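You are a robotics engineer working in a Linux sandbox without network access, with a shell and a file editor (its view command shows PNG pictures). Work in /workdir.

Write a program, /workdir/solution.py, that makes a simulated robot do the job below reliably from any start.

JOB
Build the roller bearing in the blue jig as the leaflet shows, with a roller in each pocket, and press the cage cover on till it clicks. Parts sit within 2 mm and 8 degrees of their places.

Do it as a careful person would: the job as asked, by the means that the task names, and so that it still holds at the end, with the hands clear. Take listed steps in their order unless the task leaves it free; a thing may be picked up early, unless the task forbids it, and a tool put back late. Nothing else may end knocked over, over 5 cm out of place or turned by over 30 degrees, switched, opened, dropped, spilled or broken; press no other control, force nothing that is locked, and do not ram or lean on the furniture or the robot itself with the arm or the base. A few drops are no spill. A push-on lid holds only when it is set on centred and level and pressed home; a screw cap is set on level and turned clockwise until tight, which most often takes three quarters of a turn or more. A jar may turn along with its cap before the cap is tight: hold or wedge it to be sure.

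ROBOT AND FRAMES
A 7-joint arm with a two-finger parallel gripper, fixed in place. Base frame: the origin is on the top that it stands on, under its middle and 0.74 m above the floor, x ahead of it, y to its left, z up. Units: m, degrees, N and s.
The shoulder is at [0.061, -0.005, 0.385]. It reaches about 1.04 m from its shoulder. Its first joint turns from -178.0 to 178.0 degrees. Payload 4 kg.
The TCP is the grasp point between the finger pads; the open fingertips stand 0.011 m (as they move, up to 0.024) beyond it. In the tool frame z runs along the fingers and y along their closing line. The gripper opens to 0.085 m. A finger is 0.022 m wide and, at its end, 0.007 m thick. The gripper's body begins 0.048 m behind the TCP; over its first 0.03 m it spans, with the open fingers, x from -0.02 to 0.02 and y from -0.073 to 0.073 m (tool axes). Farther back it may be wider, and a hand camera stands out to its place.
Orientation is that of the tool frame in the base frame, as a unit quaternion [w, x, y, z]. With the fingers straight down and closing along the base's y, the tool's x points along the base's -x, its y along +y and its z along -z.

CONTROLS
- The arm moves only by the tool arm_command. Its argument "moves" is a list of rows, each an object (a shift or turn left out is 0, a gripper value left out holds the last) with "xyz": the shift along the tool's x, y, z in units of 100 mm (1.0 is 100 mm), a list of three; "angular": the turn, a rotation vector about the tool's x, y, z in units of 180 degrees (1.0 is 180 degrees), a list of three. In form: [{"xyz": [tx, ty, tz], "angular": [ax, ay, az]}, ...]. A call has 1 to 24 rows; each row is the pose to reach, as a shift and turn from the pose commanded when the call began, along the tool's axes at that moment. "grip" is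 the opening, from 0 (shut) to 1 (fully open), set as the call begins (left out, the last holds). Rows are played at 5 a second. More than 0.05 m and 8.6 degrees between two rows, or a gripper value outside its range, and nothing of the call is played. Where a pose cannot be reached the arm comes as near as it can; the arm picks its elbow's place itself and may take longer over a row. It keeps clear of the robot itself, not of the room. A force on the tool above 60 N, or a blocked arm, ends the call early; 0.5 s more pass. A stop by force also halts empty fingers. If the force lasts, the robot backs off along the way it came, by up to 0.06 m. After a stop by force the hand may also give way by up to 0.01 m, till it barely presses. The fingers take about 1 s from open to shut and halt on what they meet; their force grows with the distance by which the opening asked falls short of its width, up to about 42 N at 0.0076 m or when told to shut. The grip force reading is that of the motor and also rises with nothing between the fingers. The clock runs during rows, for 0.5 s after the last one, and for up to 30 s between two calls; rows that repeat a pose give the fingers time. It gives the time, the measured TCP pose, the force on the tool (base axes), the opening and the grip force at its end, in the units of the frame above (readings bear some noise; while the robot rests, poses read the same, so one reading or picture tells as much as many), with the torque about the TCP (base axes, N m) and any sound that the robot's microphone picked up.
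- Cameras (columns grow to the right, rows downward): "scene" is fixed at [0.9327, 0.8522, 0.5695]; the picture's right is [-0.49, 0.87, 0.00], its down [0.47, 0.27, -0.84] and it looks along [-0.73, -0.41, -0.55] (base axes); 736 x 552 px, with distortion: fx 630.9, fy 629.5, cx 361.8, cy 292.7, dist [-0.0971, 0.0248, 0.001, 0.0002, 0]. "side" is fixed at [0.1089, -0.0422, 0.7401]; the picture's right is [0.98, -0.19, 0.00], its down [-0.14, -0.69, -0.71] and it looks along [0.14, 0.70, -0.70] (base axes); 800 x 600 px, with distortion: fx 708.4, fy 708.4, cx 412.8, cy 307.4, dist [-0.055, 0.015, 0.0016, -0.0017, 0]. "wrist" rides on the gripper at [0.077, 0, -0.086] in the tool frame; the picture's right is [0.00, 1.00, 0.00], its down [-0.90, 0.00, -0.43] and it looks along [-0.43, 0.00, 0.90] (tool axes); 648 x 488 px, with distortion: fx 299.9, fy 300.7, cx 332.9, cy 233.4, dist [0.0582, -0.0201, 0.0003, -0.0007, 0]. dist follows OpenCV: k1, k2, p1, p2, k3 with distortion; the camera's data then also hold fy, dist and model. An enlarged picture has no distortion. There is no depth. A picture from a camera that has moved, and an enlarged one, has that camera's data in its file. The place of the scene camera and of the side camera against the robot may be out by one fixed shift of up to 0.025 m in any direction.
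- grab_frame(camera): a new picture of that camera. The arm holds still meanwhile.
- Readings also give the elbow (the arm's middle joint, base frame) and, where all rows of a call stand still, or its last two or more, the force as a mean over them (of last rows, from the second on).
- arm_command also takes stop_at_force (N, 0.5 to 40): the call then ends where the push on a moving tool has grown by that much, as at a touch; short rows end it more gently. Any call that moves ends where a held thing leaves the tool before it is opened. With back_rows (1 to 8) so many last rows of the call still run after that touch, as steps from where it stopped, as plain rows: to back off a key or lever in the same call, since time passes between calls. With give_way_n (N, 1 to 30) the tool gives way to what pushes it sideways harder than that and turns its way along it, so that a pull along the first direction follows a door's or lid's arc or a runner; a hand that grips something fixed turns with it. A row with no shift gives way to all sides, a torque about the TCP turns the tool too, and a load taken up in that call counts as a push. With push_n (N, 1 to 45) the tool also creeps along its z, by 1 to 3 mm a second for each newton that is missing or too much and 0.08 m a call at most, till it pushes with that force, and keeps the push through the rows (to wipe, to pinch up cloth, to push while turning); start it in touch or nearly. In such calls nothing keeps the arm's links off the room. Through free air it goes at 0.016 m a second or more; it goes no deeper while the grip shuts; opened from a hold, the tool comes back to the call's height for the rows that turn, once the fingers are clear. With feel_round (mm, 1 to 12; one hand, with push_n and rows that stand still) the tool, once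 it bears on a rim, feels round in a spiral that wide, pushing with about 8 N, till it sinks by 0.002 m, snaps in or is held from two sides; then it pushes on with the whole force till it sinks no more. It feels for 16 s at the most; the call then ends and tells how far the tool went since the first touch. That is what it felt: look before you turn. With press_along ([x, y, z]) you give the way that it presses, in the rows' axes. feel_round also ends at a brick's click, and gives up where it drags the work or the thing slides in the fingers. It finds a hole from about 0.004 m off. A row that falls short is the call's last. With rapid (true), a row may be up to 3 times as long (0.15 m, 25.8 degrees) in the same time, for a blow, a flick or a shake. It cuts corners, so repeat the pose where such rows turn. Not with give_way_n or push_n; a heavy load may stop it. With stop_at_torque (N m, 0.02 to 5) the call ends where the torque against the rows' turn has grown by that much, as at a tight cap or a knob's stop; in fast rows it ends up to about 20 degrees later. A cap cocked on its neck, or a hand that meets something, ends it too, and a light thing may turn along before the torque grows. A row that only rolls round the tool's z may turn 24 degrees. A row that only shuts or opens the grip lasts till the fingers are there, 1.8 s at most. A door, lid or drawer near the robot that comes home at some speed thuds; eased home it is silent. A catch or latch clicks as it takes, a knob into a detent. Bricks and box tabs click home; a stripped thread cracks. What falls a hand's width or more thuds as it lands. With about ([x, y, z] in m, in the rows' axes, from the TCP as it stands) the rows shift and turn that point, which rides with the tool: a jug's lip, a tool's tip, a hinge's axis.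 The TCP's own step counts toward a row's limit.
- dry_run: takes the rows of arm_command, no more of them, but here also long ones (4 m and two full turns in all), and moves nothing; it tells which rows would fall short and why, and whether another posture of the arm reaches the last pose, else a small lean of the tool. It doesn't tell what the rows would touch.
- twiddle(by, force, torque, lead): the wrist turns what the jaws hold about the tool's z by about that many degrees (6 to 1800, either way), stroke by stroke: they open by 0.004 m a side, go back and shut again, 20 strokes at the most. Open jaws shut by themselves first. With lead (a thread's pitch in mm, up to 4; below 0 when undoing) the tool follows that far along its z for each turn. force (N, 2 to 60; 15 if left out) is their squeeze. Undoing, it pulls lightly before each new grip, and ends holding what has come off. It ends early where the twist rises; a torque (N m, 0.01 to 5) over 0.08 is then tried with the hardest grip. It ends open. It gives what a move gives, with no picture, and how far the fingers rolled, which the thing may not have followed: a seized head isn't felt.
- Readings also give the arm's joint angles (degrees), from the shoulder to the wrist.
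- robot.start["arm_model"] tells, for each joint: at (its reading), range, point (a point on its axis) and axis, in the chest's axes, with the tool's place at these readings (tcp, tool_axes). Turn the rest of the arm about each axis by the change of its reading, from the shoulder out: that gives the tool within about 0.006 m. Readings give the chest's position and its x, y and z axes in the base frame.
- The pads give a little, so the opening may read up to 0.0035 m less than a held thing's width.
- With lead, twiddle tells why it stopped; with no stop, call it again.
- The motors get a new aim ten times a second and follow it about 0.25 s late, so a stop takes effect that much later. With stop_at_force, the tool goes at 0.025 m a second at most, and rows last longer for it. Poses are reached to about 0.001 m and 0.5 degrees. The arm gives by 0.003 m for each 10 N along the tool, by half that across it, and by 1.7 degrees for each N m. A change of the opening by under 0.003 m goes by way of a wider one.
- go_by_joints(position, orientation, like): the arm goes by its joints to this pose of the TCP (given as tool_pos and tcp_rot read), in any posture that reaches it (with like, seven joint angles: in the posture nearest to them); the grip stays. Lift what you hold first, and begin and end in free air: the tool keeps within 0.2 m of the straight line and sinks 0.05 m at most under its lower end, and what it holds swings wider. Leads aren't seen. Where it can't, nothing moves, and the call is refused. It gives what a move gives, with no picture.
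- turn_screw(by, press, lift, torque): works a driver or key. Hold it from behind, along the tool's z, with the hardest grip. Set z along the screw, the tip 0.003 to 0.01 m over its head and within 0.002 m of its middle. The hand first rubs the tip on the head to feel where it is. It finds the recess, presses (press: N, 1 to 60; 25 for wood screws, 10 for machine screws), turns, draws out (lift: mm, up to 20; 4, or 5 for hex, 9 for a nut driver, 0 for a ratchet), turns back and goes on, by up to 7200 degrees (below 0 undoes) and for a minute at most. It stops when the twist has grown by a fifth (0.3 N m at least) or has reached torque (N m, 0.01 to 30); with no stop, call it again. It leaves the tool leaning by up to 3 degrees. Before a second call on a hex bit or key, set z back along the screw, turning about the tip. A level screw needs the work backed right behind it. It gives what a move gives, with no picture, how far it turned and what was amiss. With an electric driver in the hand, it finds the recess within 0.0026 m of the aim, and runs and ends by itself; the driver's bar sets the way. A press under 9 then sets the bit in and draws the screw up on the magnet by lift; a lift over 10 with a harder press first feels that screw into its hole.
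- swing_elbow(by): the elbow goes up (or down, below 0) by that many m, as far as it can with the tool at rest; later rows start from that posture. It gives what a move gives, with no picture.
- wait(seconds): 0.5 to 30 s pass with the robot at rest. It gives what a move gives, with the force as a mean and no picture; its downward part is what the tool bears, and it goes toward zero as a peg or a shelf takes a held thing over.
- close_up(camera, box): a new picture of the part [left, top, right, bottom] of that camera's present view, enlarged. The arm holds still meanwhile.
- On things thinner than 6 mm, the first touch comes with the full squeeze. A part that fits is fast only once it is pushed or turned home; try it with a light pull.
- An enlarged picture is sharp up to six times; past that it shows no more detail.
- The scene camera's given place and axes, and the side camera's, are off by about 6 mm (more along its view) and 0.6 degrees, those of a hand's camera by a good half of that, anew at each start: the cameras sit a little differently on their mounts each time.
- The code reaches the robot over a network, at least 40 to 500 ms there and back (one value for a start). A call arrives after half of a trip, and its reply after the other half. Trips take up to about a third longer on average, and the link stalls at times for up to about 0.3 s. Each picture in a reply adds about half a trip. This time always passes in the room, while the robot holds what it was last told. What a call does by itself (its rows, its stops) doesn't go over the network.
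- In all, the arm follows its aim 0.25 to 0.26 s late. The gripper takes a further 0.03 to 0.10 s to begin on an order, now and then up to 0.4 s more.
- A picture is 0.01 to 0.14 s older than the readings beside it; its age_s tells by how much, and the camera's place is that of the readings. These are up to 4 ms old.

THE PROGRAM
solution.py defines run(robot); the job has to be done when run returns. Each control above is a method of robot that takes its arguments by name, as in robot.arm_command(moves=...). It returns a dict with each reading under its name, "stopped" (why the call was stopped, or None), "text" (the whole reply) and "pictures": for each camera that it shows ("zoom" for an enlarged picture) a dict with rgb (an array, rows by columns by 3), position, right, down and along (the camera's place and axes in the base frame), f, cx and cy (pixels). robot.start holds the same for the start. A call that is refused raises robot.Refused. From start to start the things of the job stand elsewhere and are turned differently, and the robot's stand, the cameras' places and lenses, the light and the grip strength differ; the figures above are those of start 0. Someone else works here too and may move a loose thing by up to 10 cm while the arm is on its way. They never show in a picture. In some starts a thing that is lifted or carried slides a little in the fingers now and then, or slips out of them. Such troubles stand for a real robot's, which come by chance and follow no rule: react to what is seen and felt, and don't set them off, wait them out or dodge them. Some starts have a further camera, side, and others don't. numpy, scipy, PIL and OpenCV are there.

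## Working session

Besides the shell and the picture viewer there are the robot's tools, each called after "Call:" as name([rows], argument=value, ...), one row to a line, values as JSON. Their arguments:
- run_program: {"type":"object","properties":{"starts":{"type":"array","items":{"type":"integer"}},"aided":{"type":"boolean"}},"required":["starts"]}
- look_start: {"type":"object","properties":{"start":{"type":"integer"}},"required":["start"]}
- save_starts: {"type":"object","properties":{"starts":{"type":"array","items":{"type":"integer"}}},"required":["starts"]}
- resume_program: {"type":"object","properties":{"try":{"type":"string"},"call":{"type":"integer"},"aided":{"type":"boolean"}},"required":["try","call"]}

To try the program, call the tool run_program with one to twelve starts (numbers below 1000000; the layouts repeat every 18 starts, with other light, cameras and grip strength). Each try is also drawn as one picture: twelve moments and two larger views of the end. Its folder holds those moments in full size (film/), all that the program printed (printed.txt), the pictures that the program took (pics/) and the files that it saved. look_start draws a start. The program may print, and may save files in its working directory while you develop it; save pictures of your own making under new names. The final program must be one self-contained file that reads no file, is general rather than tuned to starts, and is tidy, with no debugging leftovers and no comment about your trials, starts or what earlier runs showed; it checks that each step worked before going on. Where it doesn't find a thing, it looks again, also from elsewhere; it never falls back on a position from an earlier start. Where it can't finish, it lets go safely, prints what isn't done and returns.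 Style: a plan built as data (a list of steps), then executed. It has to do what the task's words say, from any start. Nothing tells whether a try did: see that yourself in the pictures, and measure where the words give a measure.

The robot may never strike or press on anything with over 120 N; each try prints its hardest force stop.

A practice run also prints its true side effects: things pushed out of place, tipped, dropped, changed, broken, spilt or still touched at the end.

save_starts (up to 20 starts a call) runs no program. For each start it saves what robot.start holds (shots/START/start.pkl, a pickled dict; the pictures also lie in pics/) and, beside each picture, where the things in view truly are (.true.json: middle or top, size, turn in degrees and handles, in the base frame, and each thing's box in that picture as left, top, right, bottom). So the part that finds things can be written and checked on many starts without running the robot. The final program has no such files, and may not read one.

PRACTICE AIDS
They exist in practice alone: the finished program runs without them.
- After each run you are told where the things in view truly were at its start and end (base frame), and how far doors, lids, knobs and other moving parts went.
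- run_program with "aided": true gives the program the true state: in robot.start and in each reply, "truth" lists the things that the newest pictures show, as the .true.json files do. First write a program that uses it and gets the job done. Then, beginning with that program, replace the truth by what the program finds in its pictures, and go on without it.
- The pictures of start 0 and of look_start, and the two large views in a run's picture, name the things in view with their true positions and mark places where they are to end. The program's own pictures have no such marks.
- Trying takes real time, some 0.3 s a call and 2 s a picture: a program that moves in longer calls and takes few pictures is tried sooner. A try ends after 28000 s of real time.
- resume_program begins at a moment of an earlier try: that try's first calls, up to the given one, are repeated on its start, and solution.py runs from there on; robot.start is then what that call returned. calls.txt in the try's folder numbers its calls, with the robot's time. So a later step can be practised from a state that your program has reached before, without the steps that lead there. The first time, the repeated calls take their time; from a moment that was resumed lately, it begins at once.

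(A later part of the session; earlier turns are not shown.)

Call:
run_program(starts=[1051,1058,1059,1060,1063,1064,1065,1066,1067,1068,1069,1070])

```text
start 1051: the program ran to its end; ended at 740 s after 597 calls; force stops 0; side effects: none; picture: runs/039_start1051/film.png
truly, at the start (base frame, m): outer ring middle [0.368, -0.091, 0.014], turned -142.0 degrees; brass cage middle [0.209, -0.221, 0.012], turned -66.0 degrees; steel roller middle [0.643, -0.109, 0.01], turned 19.0 degrees; steel roller middle [0.564, -0.347, 0.01], turned 3.0 degrees; steel roller middle [0.558, -0.311, 0.01], turned 128.0 degrees; steel roller middle [0.622, -0.15, 0.01], turned 97.0 degrees; steel roller middle [0.455, -0.165, 0.01], turned 173.0 degrees; steel roller middle [0.624, -0.341, 0.01], turned -30.0 degrees; steel roller middle [0.531, -0.113, 0.01], turned 148.0 degrees; steel roller middle [0.792, -0.144, 0.01], turned 20.0 degrees; inner ring middle [0.3, -0.255, 0.017], turned -146.0 degrees; bronze cage cover middle [0.849, -0.304, 0.017], turned 30.0 degrees; drilled beech board middle [0.66, -0.238, 0.008], turned 0.0 degrees
truly, at the end (base frame, m): outer ring middle [0.45, -0.233, 0.034], turned -157.0 degrees; brass cage middle [0.45, -0.233, 0.032], turned -45.0 degrees; steel roller middle [0.45, -0.206, 0.034], turned -59.0 degrees; steel roller middle [0.45, -0.259, 0.034], turned -53.0 degrees; steel roller middle [0.424, -0.233, 0.034], turned 161.0 degrees; steel roller middle [0.432, -0.251, 0.034], turned 158.0 degrees; steel roller middle [0.468, -0.251, 0.034], turned -144.0 degrees; steel roller middle [0.469, -0.214, 0.034], turned 45.0 degrees; steel roller middle [0.476, -0.233, 0.034], turned 172.0 degrees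; steel roller middle [0.431, -0.214, 0.034], turned -11.0 degrees; inner ring middle [0.45, -0.233, 0.037], turned -133.0 degrees; bronze cage cover middle [0.45, -0.233, 0.047], turned 37.0 degrees; drilled beech board middle [0.66, -0.238, 0.008], turned 0.0 degrees; leaflet middle [0.488, 0.123, 0.133], turned 13.0 degrees
The bearing is built.

start 1058: the program ran to its end; ended at 1237 s after 946 calls; force stops 0; side effects: none; picture: runs/039_start1058/film.png
truly, at the start (base frame, m): outer ring middle [0.259, -0.284, 0.014], turned -76.0 degrees; brass cage middle [0.457, -0.327, 0.012], turned 118.0 degrees; steel roller middle [0.567, -0.05, 0.01], turned -145.0 degrees; steel roller middle [0.512, -0.075, 0.01], turned 86.0 degrees; steel roller middle [0.758, -0.146, 0.01], turned -7.0 degrees; steel roller middle [0.42, -0.117, 0.01], turned -125.0 degrees; steel roller middle [0.594, -0.289, 0.01], turned -64.0 degrees; steel roller middle [0.773, -0.277, 0.01], turned -11.0 degrees; steel roller middle [0.336, -0.179, 0.018], turned 94.0 degrees; steel roller middle [0.861, -0.182, 0.01], turned -32.0 degrees; inner ring middle [0.287, -0.1, 0.017], turned 43.0 degrees; bronze cage cover middle [0.689, -0.075, 0.017], turned -13.0 degrees; round die insert middle [-0.02, -0.228, 0.007], turned 0.0 degrees; bronze guide bush middle [-0.013, -0.158, 0.013], turned 0.0 degrees
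truly, at the end (base frame, m): outer ring middle [0.4, -0.183, 0.034], turned -29.0 degrees; brass cage middle [0.4, -0.182, 0.032], turned 136.0 degrees; steel roller middle [0.419, -0.201, 0.034], turned 171.0 degrees; steel roller middle [0.382, -0.201, 0.034], turned 146.0 degrees; steel roller middle [0.417, -0.164, 0.034], turned 58.0 degrees; steel roller middle [0.374, -0.183, 0.034], turned -124.0 degrees; steel roller middle [0.4, -0.209, 0.034], turned -122.0 degrees; steel roller middle [0.399, -0.157, 0.034], turned -147.0 degrees; steel roller middle [0.426, -0.182, 0.034], turned 103.0 degrees; steel roller middle [0.381, -0.165, 0.034], turned -57.0 degrees; inner ring middle [0.4, -0.182, 0.037], turned 1.0 degrees; bronze cage cover middle [0.4, -0.182, 0.047], turned -129.0 degrees; drilled beech board middle [0.61, -0.188, 0.008], turned 0.0 degrees; leaflet middle [0.362, 0.127, 0.133], turned 2.0 degrees; ribbed beech block middle [0.689, -0.075, 0.007], turned -13.0 degrees
set the outer ring in the jig: stopped in row 7: the held thing left the tool
put a roller in pocket 7: the roller does not go in
set the inner ring between the rollers: stopped in row 1: the held thing left the tool
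The bearing is built.

start 1059: the program ran to its end; ended at 828 s after 684 calls; force stops 0; side effects: none; picture: runs/039_start1059/film.png
truly, at the start (base frame, m): outer ring middle [0.316, 0.204, 0.014], turned -141.0 degrees; brass cage middle [0.333, 0.368, 0.012], turned 144.0 degrees; steel roller middle [0.753, 0.137, 0.01], turned 56.0 degrees; steel roller middle [0.605, 0.355, 0.01], turned -176.0 degrees; steel roller middle [0.859, 0.188, 0.01], turned 91.0 degrees; steel roller middle [0.941, 0.275, 0.01], turned 16.0 degrees; steel roller middle [0.719, 0.107, 0.01], turned -2.0 degrees; steel roller middle [0.393, 0.296, 0.01], turned -29.0 degrees; steel roller middle [0.537, 0.145, 0.01], turned 150.0 degrees; steel roller middle [0.644, 0.301, 0.01], turned 36.0 degrees; inner ring middle [0.217, 0.047, 0.017], turned 37.0 degrees; bronze cage cover middle [0.9, 0.154, 0.017], turned -22.0 degrees; leaflet middle [0.547, 0.562, 0.133], turned 5.0 degrees; drilled beech board middle [0.71, 0.212, 0.008], turned 0.0 degrees
truly, at the end (base frame, m): outer ring middle [0.5, 0.217, 0.034], turned -148.0 degrees; brass cage middle [0.5, 0.217, 0.032], turned 135.0 degrees; steel roller middle [0.526, 0.217, 0.034], turned 36.0 degrees; steel roller middle [0.5, 0.191, 0.034], turned -123.0 degrees; steel roller middle [0.5, 0.243, 0.034], turned 168.0 degrees; steel roller middle [0.481, 0.235, 0.034], turned -29.0 degrees; steel roller middle [0.518, 0.199, 0.034], turned -58.0 degrees; steel roller middle [0.518, 0.236, 0.034], turned -36.0 degrees; steel roller middle [0.482, 0.199, 0.034], turned -179.0 degrees; steel roller middle [0.474, 0.217, 0.034], turned 15.0 degrees; inner ring middle [0.5, 0.217, 0.037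], turned 49.0 degrees; bronze cage cover middle [0.5, 0.217, 0.047], turned 32.0 degrees; drilled beech board middle [0.71, 0.212, 0.008], turned 0.0 degrees; leaflet middle [0.547, 0.562, 0.133], turned 5.0 degrees
The bearing is built.

start 1060: the program ran to its end; ended at 921 s after 629 calls; force stops 0; side effects: none; picture: runs/039_start1060/film.png
truly, at the start (base frame, m): outer ring middle [0.61, 0.345, 0.014], turned -57.0 degrees; brass cage middle [0.346, 0.226, 0.012], turned -147.0 degrees; steel roller middle [0.693, 0.124, 0.01], turned -157.0 degrees; steel roller middle [0.538, 0.11, 0.01], turned 42.0 degrees; steel roller middle [0.861, 0.258, 0.01], turned 8.0 degrees; steel roller middle [0.751, 0.135, 0.01], turned 17.0 degrees; steel roller middle [0.414, 0.334, 0.01], turned -173.0 degrees; steel roller middle [0.531, 0.269, 0.018], turned 101.0 degrees; steel roller middle [0.529, 0.347, 0.01], turned 149.0 degrees; steel roller middle [0.558, 0.195, 0.018], turned -31.0 degrees; inner ring middle [0.384, 0.023, 0.017], turned 132.0 degrees; bronze cage cover middle [0.764, 0.324, 0.017], turned -4.0 degrees; drilled beech board middle [0.71, 0.212, 0.008], turned 0.0 degrees; ribbed beech block middle [0.764, 0.324, 0.007], turned -4.0 degrees
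truly, at the end (base frame, m): outer ring middle [0.5, 0.217, 0.034], turned -57.0 degrees; brass cage middle [0.5, 0.217, 0.032], turned -135.0 degrees; steel roller middle [0.519, 0.198, 0.034], turned 149.0 degrees; steel roller middle [0.5, 0.191, 0.034], turned 125.0 degrees; steel roller middle [0.482, 0.236, 0.034], turned -59.0 degrees; steel roller middle [0.518, 0.235, 0.034], turned 52.0 degrees; steel roller middle [0.5, 0.243, 0.034], turned -121.0 degrees; steel roller middle [0.481, 0.199, 0.034], turned 80.0 degrees; steel roller middle [0.526, 0.217, 0.034], turned 109.0 degrees; steel roller middle [0.474, 0.217, 0.034], turned -8.0 degrees; inner ring middle [0.5, 0.217, 0.037], turned 153.0 degrees; bronze cage cover middle [0.5, 0.217, 0.047], turned -40.0 degrees; drilled beech board middle [0.71, 0.212, 0.008], turned 0.0 degrees; leaflet middle [0.497, 0.547, 0.133], turned 9.0 degrees; ribbed beech block middle [0.764, 0.324, 0.007], turned -4.0 degrees
The bearing is built.

start 1063: the program ran to its end; ended at 1080 s after 862 calls; force stops 0; side effects: none; picture: runs/039_start1063/film.png
truly, at the start (base frame, m): outer ring middle [0.362, -0.042, 0.014], turned 50.0 degrees; brass cage middle [0.115, -0.231, 0.012], turned 0.0 degrees; steel roller middle [0.3, -0.267, 0.01], turned 74.0 degrees; steel roller middle [0.446, -0.225, 0.018], turned -124.0 degrees; steel roller middle [0.363, -0.14, 0.018], turned -21.0 degrees; steel roller middle [0.512, -0.252, 0.01], turned -155.0 degrees; steel roller middle [0.26, -0.173, 0.01], turned 61.0 degrees; steel roller middle [0.271, -0.21, 0.01], turned 29.0 degrees; steel roller middle [0.834, -0.226, 0.01], turned 25.0 degrees; steel roller middle [0.587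, -0.099, 0.01], turned 20.0 degrees; inner ring middle [0.368, -0.32, 0.017], turned -148.0 degrees; bronze cage cover middle [0.77, -0.182, 0.017], turned 1.0 degrees; leaflet middle [0.46, 0.162, 0.133], turned -9.0 degrees; drilled beech board middle [0.61, -0.188, 0.008], turned 0.0 degrees
truly, at the end (base frame, m): outer ring middle [0.4, -0.183, 0.034], turned 61.0 degrees; brass cage middle [0.4, -0.183, 0.032], turned 89.0 degrees; steel roller middle [0.4, -0.157, 0.034], turned -57.0 degrees; steel roller middle [0.381, -0.201, 0.034], turned -35.0 degrees; steel roller middle [0.418, -0.202, 0.034], turned -10.0 degrees; steel roller middle [0.374, -0.183, 0.034], turned -62.0 degrees; steel roller middle [0.419, -0.165, 0.034], turned 147.0 degrees; steel roller middle [0.426, -0.184, 0.034], turned 80.0 degrees; steel roller middle [0.382, -0.165, 0.034], turned -14.0 degrees; steel roller middle [0.4, -0.209, 0.034], turned -56.0 degrees; inner ring middle [0.4, -0.183, 0.037], turned -164.0 degrees; bronze cage cover middle [0.4, -0.183, 0.047], turned 11.0 degrees; drilled beech board middle [0.61, -0.188, 0.008], turned 0.0 degrees; leaflet middle [0.46, 0.162, 0.133], turned -9.0 degrees; ribbed beech block middle [0.771, -0.182, 0.007], turned 1.0 degrees
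set the outer ring in the jig: stopped in row 7: the held thing left the tool
put a roller in pocket 5: stopped in row 7: the held thing left the tool
The bearing is built.

start 1064: the program ran to its end; ended at 716 s after 607 calls; force stops 0; side effects: none; picture: runs/039_start1064/film.png
truly, at the start (base frame, m): outer ring middle [0.627, 0.338, 0.014], turned 70.0 degrees; brass cage middle [0.335, 0.101, 0.012], turned -57.0 degrees; steel roller middle [0.448, 0.251, 0.018], turned -108.0 degrees; steel roller middle [0.473, 0.335, 0.01], turned 77.0 degrees; steel roller middle [0.474, 0.166, 0.018], turned -107.0 degrees; steel roller middle [0.512, 0.31, 0.01], turned 124.0 degrees; steel roller middle [0.443, 0.32, 0.01], turned -76.0 degrees; steel roller middle [0.411, 0.36, 0.01], turned -128.0 degrees; steel roller middle [0.663, 0.121, 0.01], turned 102.0 degrees; steel roller middle [0.611, 0.137, 0.01], turned 38.0 degrees; inner ring middle [0.375, 0.267, 0.017], turned 13.0 degrees; bronze cage cover middle [0.883, 0.156, 0.017], turned -16.0 degrees; leaflet middle [0.451, 0.516, 0.133], turned -1.0 degrees; bronze guide bush middle [0.087, 0.242, 0.013], turned 0.0 degrees; drilled beech board middle [0.71, 0.212, 0.008], turned 0.0 degrees; round die insert middle [0.08, 0.172, 0.007], turned 0.0 degrees
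truly, at the end (base frame, m): outer ring middle [0.5, 0.217, 0.034], turned 70.0 degrees; brass cage middle [0.5, 0.217, 0.032], turned -45.0 degrees; steel roller middle [0.474, 0.217, 0.034], turned -74.0 degrees; steel roller middle [0.481, 0.199, 0.034], turned 79.0 degrees; steel roller middle [0.481, 0.236, 0.034], turned 144.0 degrees; steel roller middle [0.5, 0.243, 0.034], turned 169.0 degrees; steel roller middle [0.5, 0.191, 0.034], turned -27.0 degrees; steel roller middle [0.518, 0.199, 0.034], turned 149.0 degrees; steel roller middle [0.518, 0.235, 0.034], turned 126.0 degrees; steel roller middle [0.526, 0.217, 0.034], turned 24.0 degrees; inner ring middle [0.5, 0.217, 0.037], turned 5.0 degrees; bronze cage cover middle [0.5, 0.217, 0.047], turned 30.0 degrees; drilled beech board middle [0.71, 0.212, 0.008], turned 0.0 degrees; leaflet middle [0.451, 0.516, 0.133], turned -1.0 degrees
The bearing is built.

start 1065: the program ran to its end; ended at 917 s after 641 calls; force stops 0; side effects: none; picture: runs/039_start1065/film.png
truly, at the start (base frame, m): outer ring middle [0.168, -0.326, 0.014], turned -104.0 degrees; brass cage middle [0.305, -0.363, 0.012], turned -115.0 degrees; steel roller middle [0.628, -0.328, 0.01], turned -96.0 degrees; steel roller middle [0.571, -0.164, 0.01], turned -97.0 degrees; steel roller middle [0.48, -0.186, 0.01], turned 9.0 degrees; steel roller middle [0.29, -0.211, 0.018], turned 67.0 degrees; steel roller middle [0.427, -0.356, 0.01], turned -26.0 degrees; steel roller middle [0.586, -0.105, 0.01], turned -25.0 degrees; steel roller middle [0.779, -0.222, 0.01], turned -83.0 degrees; steel roller middle [0.434, -0.288, 0.01], turned -156.0 degrees; inner ring middle [0.208, -0.076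, 0.017], turned 29.0 degrees; bronze cage cover middle [0.727, -0.175, 0.017], turned -2.0 degrees; drilled beech board middle [0.562, -0.25, 0.008], turned -4.0 degrees
truly, at the end (base frame, m): outer ring middle [0.35, -0.233, 0.034], turned -67.0 degrees; brass cage middle [0.35, -0.233, 0.032], turned -90.0 degrees; steel roller middle [0.35, -0.207, 0.034], turned -175.0 degrees; steel roller middle [0.369, -0.251, 0.034], turned -123.0 degrees; steel roller middle [0.331, -0.251, 0.034], turned 149.0 degrees; steel roller middle [0.376, -0.233, 0.034], turned 102.0 degrees; steel roller middle [0.35, -0.259, 0.034], turned -80.0 degrees; steel roller middle [0.368, -0.214, 0.034], turned 37.0 degrees; steel roller middle [0.332, -0.215, 0.034], turned -129.0 degrees; steel roller middle [0.324, -0.233, 0.034], turned -129.0 degrees; inner ring middle [0.35, -0.233, 0.037], turned 19.0 degrees; bronze cage cover middle [0.35, -0.233, 0.047], turned 42.0 degrees; drilled beech board middle [0.562, -0.25, 0.008], turned -4.0 degrees; leaflet middle [0.348, 0.134, 0.133], turned 11.0 degrees
The bearing is built.

start 1066: the program ran to its end; ended at 864 s after 675 calls; force stops 0; side effects: none; picture: runs/039_start1066/film.png
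truly, at the start (base frame, m): outer ring middle [0.578, -0.376, 0.014], turned 159.0 degrees; brass cage middle [0.372, -0.371, 0.012], turned -62.0 degrees; steel roller middle [0.454, -0.352, 0.01], turned 116.0 degrees; steel roller middle [0.395, -0.207, 0.018], turned -108.0 degrees; steel roller middle [0.531, -0.134, 0.01], turned -77.0 degrees; steel roller middle [0.602, -0.145, 0.01], turned 173.0 degrees; steel roller middle [0.745, -0.159, 0.01], turned -101.0 degrees; steel roller middle [0.662, -0.335, 0.01], turned 158.0 degrees; steel roller middle [0.879, -0.222, 0.01], turned 165.0 degrees; steel roller middle [0.826, -0.165, 0.01], turned 2.0 degrees; inner ring middle [0.428, -0.119, 0.017], turned -68.0 degrees; bronze cage cover middle [0.839, -0.34, 0.017], turned -30.0 degrees
truly, at the end (base frame, m): outer ring middle [0.45, -0.233, 0.034], turned 167.0 degrees; brass cage middle [0.45, -0.233, 0.032], turned -44.0 degrees; steel roller middle [0.469, -0.251, 0.034], turned 103.0 degrees; steel roller middle [0.476, -0.232, 0.034], turned -79.0 degrees; steel roller middle [0.432, -0.252, 0.034], turned -9.0 degrees; steel roller middle [0.423, -0.233, 0.034], turned -166.0 degrees; steel roller middle [0.468, -0.214, 0.034], turned -36.0 degrees; steel roller middle [0.45, -0.259, 0.034], turned 101.0 degrees; steel roller middle [0.431, -0.214, 0.034], turned 146.0 degrees; steel roller middle [0.449, -0.206, 0.034], turned -72.0 degrees; inner ring middle [0.45, -0.233, 0.037], turned -84.0 degrees; bronze cage cover middle [0.45, -0.233, 0.047], turned -30.0 degrees; drilled beech board middle [0.66, -0.238, 0.008], turned 0.0 degrees; leaflet middle [0.444, 0.073, 0.133], turned 11.0 degrees
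The bearing is built.

start 1067: the program ran to its end; ended at 948 s after 659 calls; force stops 0; side effects: none; picture: runs/039_start1067/film.png
truly, at the start (base frame, m): outer ring middle [0.378, 0.315, 0.014], turned 174.0 degrees; brass cage middle [0.413, 0.097, 0.012], turned 131.0 degrees; steel roller middle [0.703, 0.126, 0.01], turned 151.0 degrees; steel roller middle [0.723, 0.313, 0.01], turned 133.0 degrees; steel roller middle [0.595, 0.225, 0.01], turned 15.0 degrees; steel roller middle [0.693, 0.275, 0.01], turned 113.0 degrees; steel roller middle [0.571, 0.148, 0.01], turned -6.0 degrees; steel roller middle [0.948, 0.142, 0.01], turned -139.0 degrees; steel roller middle [0.905, 0.275, 0.01], turned -88.0 degrees; steel roller middle [0.552, 0.243, 0.018], turned -178.0 degrees; inner ring middle [0.39, 0.201, 0.017], turned -150.0 degrees; bronze cage cover middle [0.817, 0.084, 0.017], turned -20.0 degrees; leaflet middle [0.564, 0.485, 0.133], turned 3.0 degrees; bronze guide bush middle [0.087, 0.242, 0.013], turned 0.0 degrees; bronze guide bush middle [0.025, 0.242, 0.013], turned 0.0 degrees; round die insert middle [0.08, 0.172, 0.007], turned 0.0 degrees
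truly, at the end (base frame, m): outer ring middle [0.5, 0.217, 0.034], turned 160.0 degrees; brass cage middle [0.5, 0.217, 0.032], turned 179.0 degrees; steel roller middle [0.526, 0.217, 0.034], turned 135.0 degrees; steel roller middle [0.519, 0.235, 0.034], turned 151.0 degrees; steel roller middle [0.474, 0.218, 0.034], turned -16.0 degrees; steel roller middle [0.518, 0.198, 0.034], turned -24.0 degrees; steel roller middle [0.5, 0.191, 0.034], turned 12.0 degrees; steel roller middle [0.482, 0.236, 0.034], turned 168.0 degrees; steel roller middle [0.501, 0.243, 0.034], turned -12.0 degrees; steel roller middle [0.481, 0.199, 0.034], turned -172.0 degrees; inner ring middle [0.5, 0.217, 0.037], turned -150.0 degrees; bronze cage cover middle [0.5, 0.217, 0.047], turned -41.0 degrees; leaflet middle [0.564, 0.485, 0.133], turned 3.0 degrees; drilled beech board middle [0.71, 0.212, 0.008], turned 0.0 degrees; ribbed beech block middle [0.817, 0.084, 0.007], turned -20.0 degrees
The bearing is built.

start 1068: the program ran to its end; ended at 914 s after 750 calls; force stops 0; side effects: none; picture: runs/039_start1068/film.png
truly, at the start (base frame, m): outer ring middle [0.253, -0.351, 0.014], turned 177.0 degrees; brass cage middle [0.155, -0.147, 0.012], turned -4.0 degrees; steel roller middle [0.223, -0.107, 0.01], turned -157.0 degrees; steel roller middle [0.31, -0.282, 0.01], turned 102.0 degrees; steel roller middle [0.528, -0.276, 0.01], turned -9.0 degrees; steel roller middle [0.594, -0.304, 0.01], turned 171.0 degrees; steel roller middle [0.33, -0.054, 0.01], turned 58.0 degrees; steel roller middle [0.293, -0.114, 0.007], turned -23.0 degrees; steel roller middle [0.507, -0.008, 0.007], turned 156.0 degrees; steel roller middle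 [0.435, -0.122, 0.01], turned 72.0 degrees; inner ring middle [0.186, -0.216, 0.017], turned 79.0 degrees; bronze cage cover middle [0.756, -0.181, 0.017], turned -36.0 degrees; drilled beech board middle [0.545, -0.083, 0.008], turned -2.0 degrees; leaflet middle [0.416, 0.122, 0.133], turned -7.0 degrees; ribbed beech block middle [0.756, -0.181, 0.007], turned -36.0 degrees
truly, at the end (base frame, m): outer ring middle [0.35, -0.183, 0.034], turned -154.0 degrees; brass cage middle [0.35, -0.183, 0.032], turned 0.0 degrees; steel roller middle [0.331, -0.165, 0.034], turned -169.0 degrees; steel roller middle [0.368, -0.165, 0.034], turned -170.0 degrees; steel roller middle [0.376, -0.183, 0.034], turned 12.0 degrees; steel roller middle [0.35, -0.157, 0.034], turned 110.0 degrees; steel roller middle [0.35, -0.209, 0.034], turned -29.0 degrees; steel roller middle [0.368, -0.202, 0.034], turned 165.0 degrees; steel roller middle [0.331, -0.201, 0.034], turned 146.0 degrees; steel roller middle [0.324, -0.183, 0.034], turned 79.0 degrees; inner ring middle [0.35, -0.183, 0.037], turned 107.0 degrees; bronze cage cover middle [0.35, -0.183, 0.047], turned -102.0 degrees; drilled beech board middle [0.545, -0.083, 0.008], turned -2.0 degrees; leaflet middle [0.416, 0.122, 0.133], turned -7.0 degrees
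The bearing is built.

start 1069: the program ran to its end; ended at 696 s after 621 calls; force stops 0; side effects: none; picture: runs/039_start1069/film.png
truly, at the start (base frame, m): outer ring middle [0.368, -0.091, 0.014], turned -142.0 degrees; brass cage middle [0.209, -0.221, 0.012], turned -66.0 degrees; steel roller middle [0.643, -0.109, 0.01], turned 19.0 degrees; steel roller middle [0.564, -0.347, 0.01], turned 4.0 degrees; steel roller middle [0.558, -0.311, 0.01], turned 128.0 degrees; steel roller middle [0.622, -0.15, 0.01], turned 97.0 degrees; steel roller middle [0.455, -0.165, 0.01], turned 173.0 degrees; steel roller middle [0.624, -0.341, 0.01], turned -30.0 degrees; steel roller middle [0.531, -0.113, 0.01], turned 148.0 degrees; steel roller middle [0.792, -0.144, 0.01], turned 20.0 degrees; inner ring middle [0.3, -0.255, 0.017], turned -146.0 degrees; bronze cage cover middle [0.849, -0.304, 0.017], turned 30.0 degrees; leaflet middle [0.488, 0.123, 0.133], turned 13.0 degrees; drilled beech board middle [0.66, -0.238, 0.008], turned 0.0 degrees
truly, at the end (base frame, m): outer ring middle [0.45, -0.233, 0.034], turned -157.0 degrees; brass cage middle [0.45, -0.233, 0.032], turned -45.0 degrees; steel roller middle [0.469, -0.214, 0.034], turned 76.0 degrees; steel roller middle [0.451, -0.259, 0.034], turned -56.0 degrees; steel roller middle [0.424, -0.233, 0.034], turned 160.0 degrees; steel roller middle [0.432, -0.252, 0.034], turned 168.0 degrees; steel roller middle [0.469, -0.251, 0.034], turned -142.0 degrees; steel roller middle [0.45, -0.207, 0.034], turned -90.0 degrees; steel roller middle [0.476, -0.233, 0.034], turned 175.0 degrees; steel roller middle [0.432, -0.214, 0.034], turned -7.0 degrees; inner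 ring middle [0.45, -0.233, 0.037], turned -132.0 degrees; bronze cage cover middle [0.45, -0.233, 0.047], turned 37.0 degrees; drilled beech board middle [0.66, -0.238, 0.008], turned 0.0 degrees; leaflet middle [0.488, 0.123, 0.133], turned 13.0 degrees
The bearing is built.

start 1070: the program ran to its end; ended at 1056 s after 713 calls; force stops 0; side effects: none; picture: runs/039_start1070/film.png
truly, at the start (base frame, m): outer ring middle [0.471, 0.345, 0.014], turned -50.0 degrees; brass cage middle [0.28, 0.364, 0.012], turned 167.0 degrees; steel roller middle [0.584, 0.306, 0.01], turned 91.0 degrees; steel roller middle [0.701, 0.24, 0.01], turned 66.0 degrees; steel roller middle [0.835, 0.256, 0.01], turned -71.0 degrees; steel roller middle [0.626, 0.095, 0.01], turned 101.0 degrees; steel roller middle [0.372, 0.147, 0.007], turned 177.0 degrees; steel roller middle [0.673, 0.286, 0.01], turned -5.0 degrees; steel roller middle [0.711, 0.303, 0.01], turned 33.0 degrees; steel roller middle [0.491, 0.165, 0.01], turned 11.0 degrees; inner ring middle [0.285, 0.204, 0.017], turned -151.0 degrees; bronze cage cover middle [0.798, 0.13, 0.017], turned -18.0 degrees; leaflet middle [0.364, 0.552, 0.133], turned -9.0 degrees; drilled beech board middle [0.6, 0.202, 0.008], turned -3.0 degrees; bronze guide bush middle [-0.013, 0.242, 0.013], turned 0.0 degrees
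truly, at the end (base frame, m): outer ring middle [0.4, 0.217, 0.034], turned -58.0 degrees; brass cage middle [0.401, 0.217, 0.032], turned 134.0 degrees; steel roller middle [0.382, 0.199, 0.034], turned 96.0 degrees; steel roller middle [0.419, 0.235, 0.034], turned 105.0 degrees; steel roller middle [0.382, 0.236, 0.034], turned -125.0 degrees; steel roller middle [0.419, 0.199, 0.034], turned 50.0 degrees; steel roller middle [0.4, 0.191, 0.034], turned 119.0 degrees; steel roller middle [0.427, 0.217, 0.034], turned -36.0 degrees; steel roller middle [0.401, 0.243, 0.034], turned 101.0 degrees; steel roller middle [0.374, 0.218, 0.034], turned -11.0 degrees; inner ring middle [0.401, 0.217, 0.037], turned -166.0 degrees; bronze cage cover middle [0.401, 0.217, 0.047], turned -40.0 degrees; drilled beech board middle [0.6, 0.202, 0.008], turned -3.0 degrees; leaflet middle [0.364, 0.552, 0.133], turned -9.0 degrees
The bearing is built.
```

```bash
cd /workdir; cat dev/calls.py; sed -n 1,3p runs/039_start1058/calls.txt | cut -c1-300; for d in runs/039_*; do echo "== $d"; grep -n -i -o -E ".{0,0}(click|thud|crack|left the tool|knock|sound).{0,60}" $d/calls.txt | head -12; echo "wrist pics: $(ls $d/pics/*_wrist.png | wc -l)"; done; cmp solution.py dev/final_039.txt && echo same
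```

```text
import pickle,sys,numpy as np
np.set_printoptions(suppress=True,precision=1)
L=pickle.load(open(f'/workdir/runs/{sys.argv[1]}/log.pkl','rb'))
for i in range(int(sys.argv[2]),int(sys.argv[3])+1):
    n,k,r=L[i]
    if n in('close_up','dry_run','grab_frame'): continue
    print(i,n[:4],*[f"{a[:5]}={b if not isinstance(b,float) else round(b,2)}" if a!='moves' else f"{len(b)}r {np.array(b[-1]['xyz'])*100}" for a,b in k.items() if a!='seconds'],r.get('time_s'),np.array(r['tool_pos'])*1000,r['force'],r['grip_width'],r['grip_force'],(r.get('stopped') or '')[:50], r['joint angles'] if len(sys.argv)>4 else '', r['elbow'] if len(sys.argv)>4 else '')
1 0.9 s arm_command
2 2.1 s wait
3 4.0 s arm_command
== runs/039_start1051
wrist pics: 18
== runs/039_start1058
wrist pics: 66
== runs/039_start1059
wrist pics: 18
== runs/039_start1060
wrist pics: 18
== runs/039_start1063
wrist pics: 50
== runs/039_start1064
wrist pics: 18
== runs/039_start1065
wrist pics: 18
== runs/039_start1066
wrist pics: 18
== runs/039_start1067
wrist pics: 18
== runs/039_start1068
wrist pics: 18
== runs/039_start1069
wrist pics: 18
== runs/039_start1070
wrist pics: 18
same
```

View /workdir/runs/039_start1058/film.png

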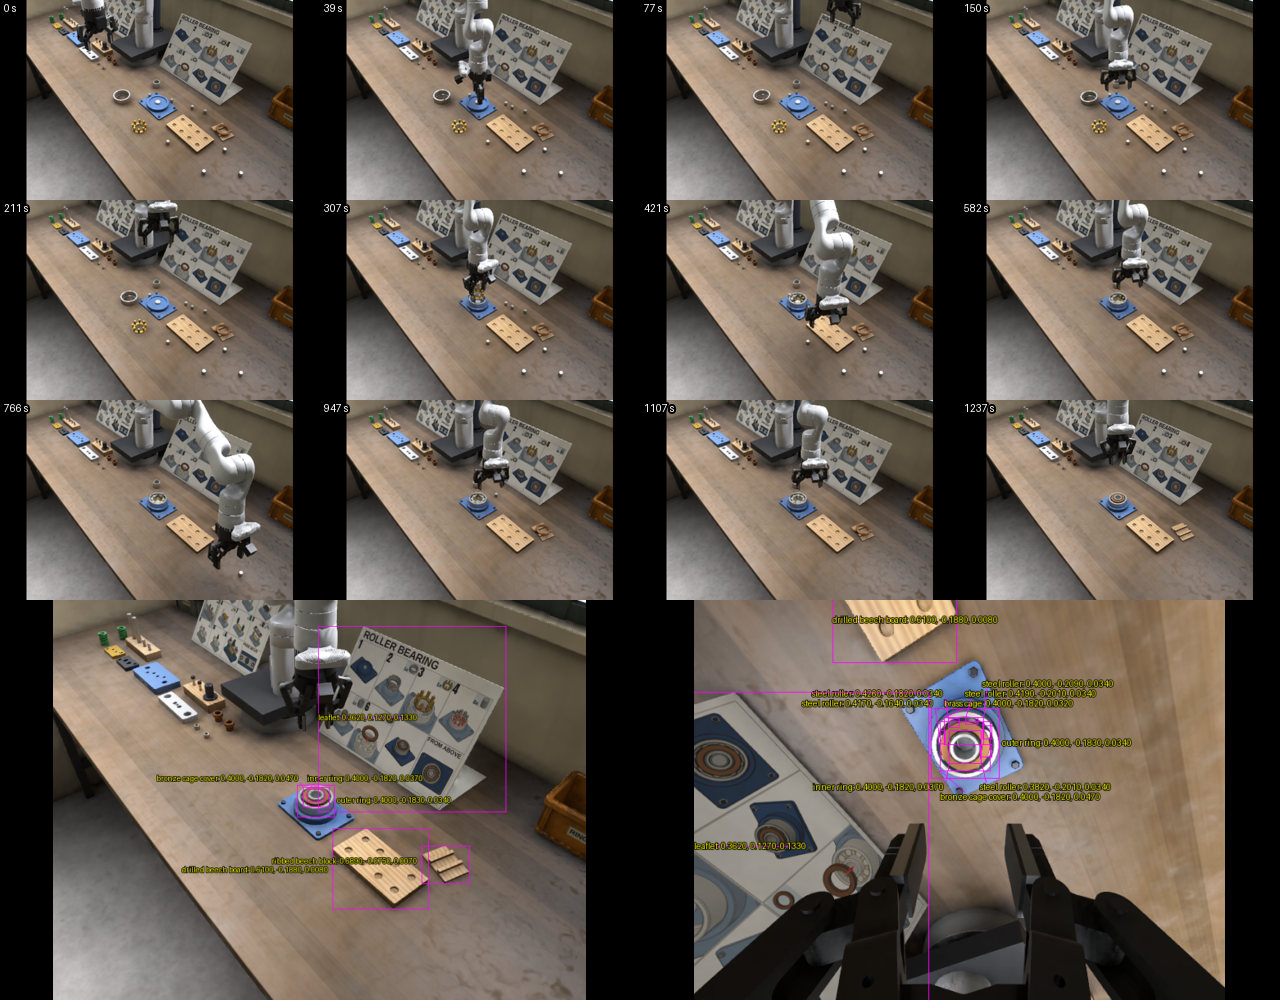

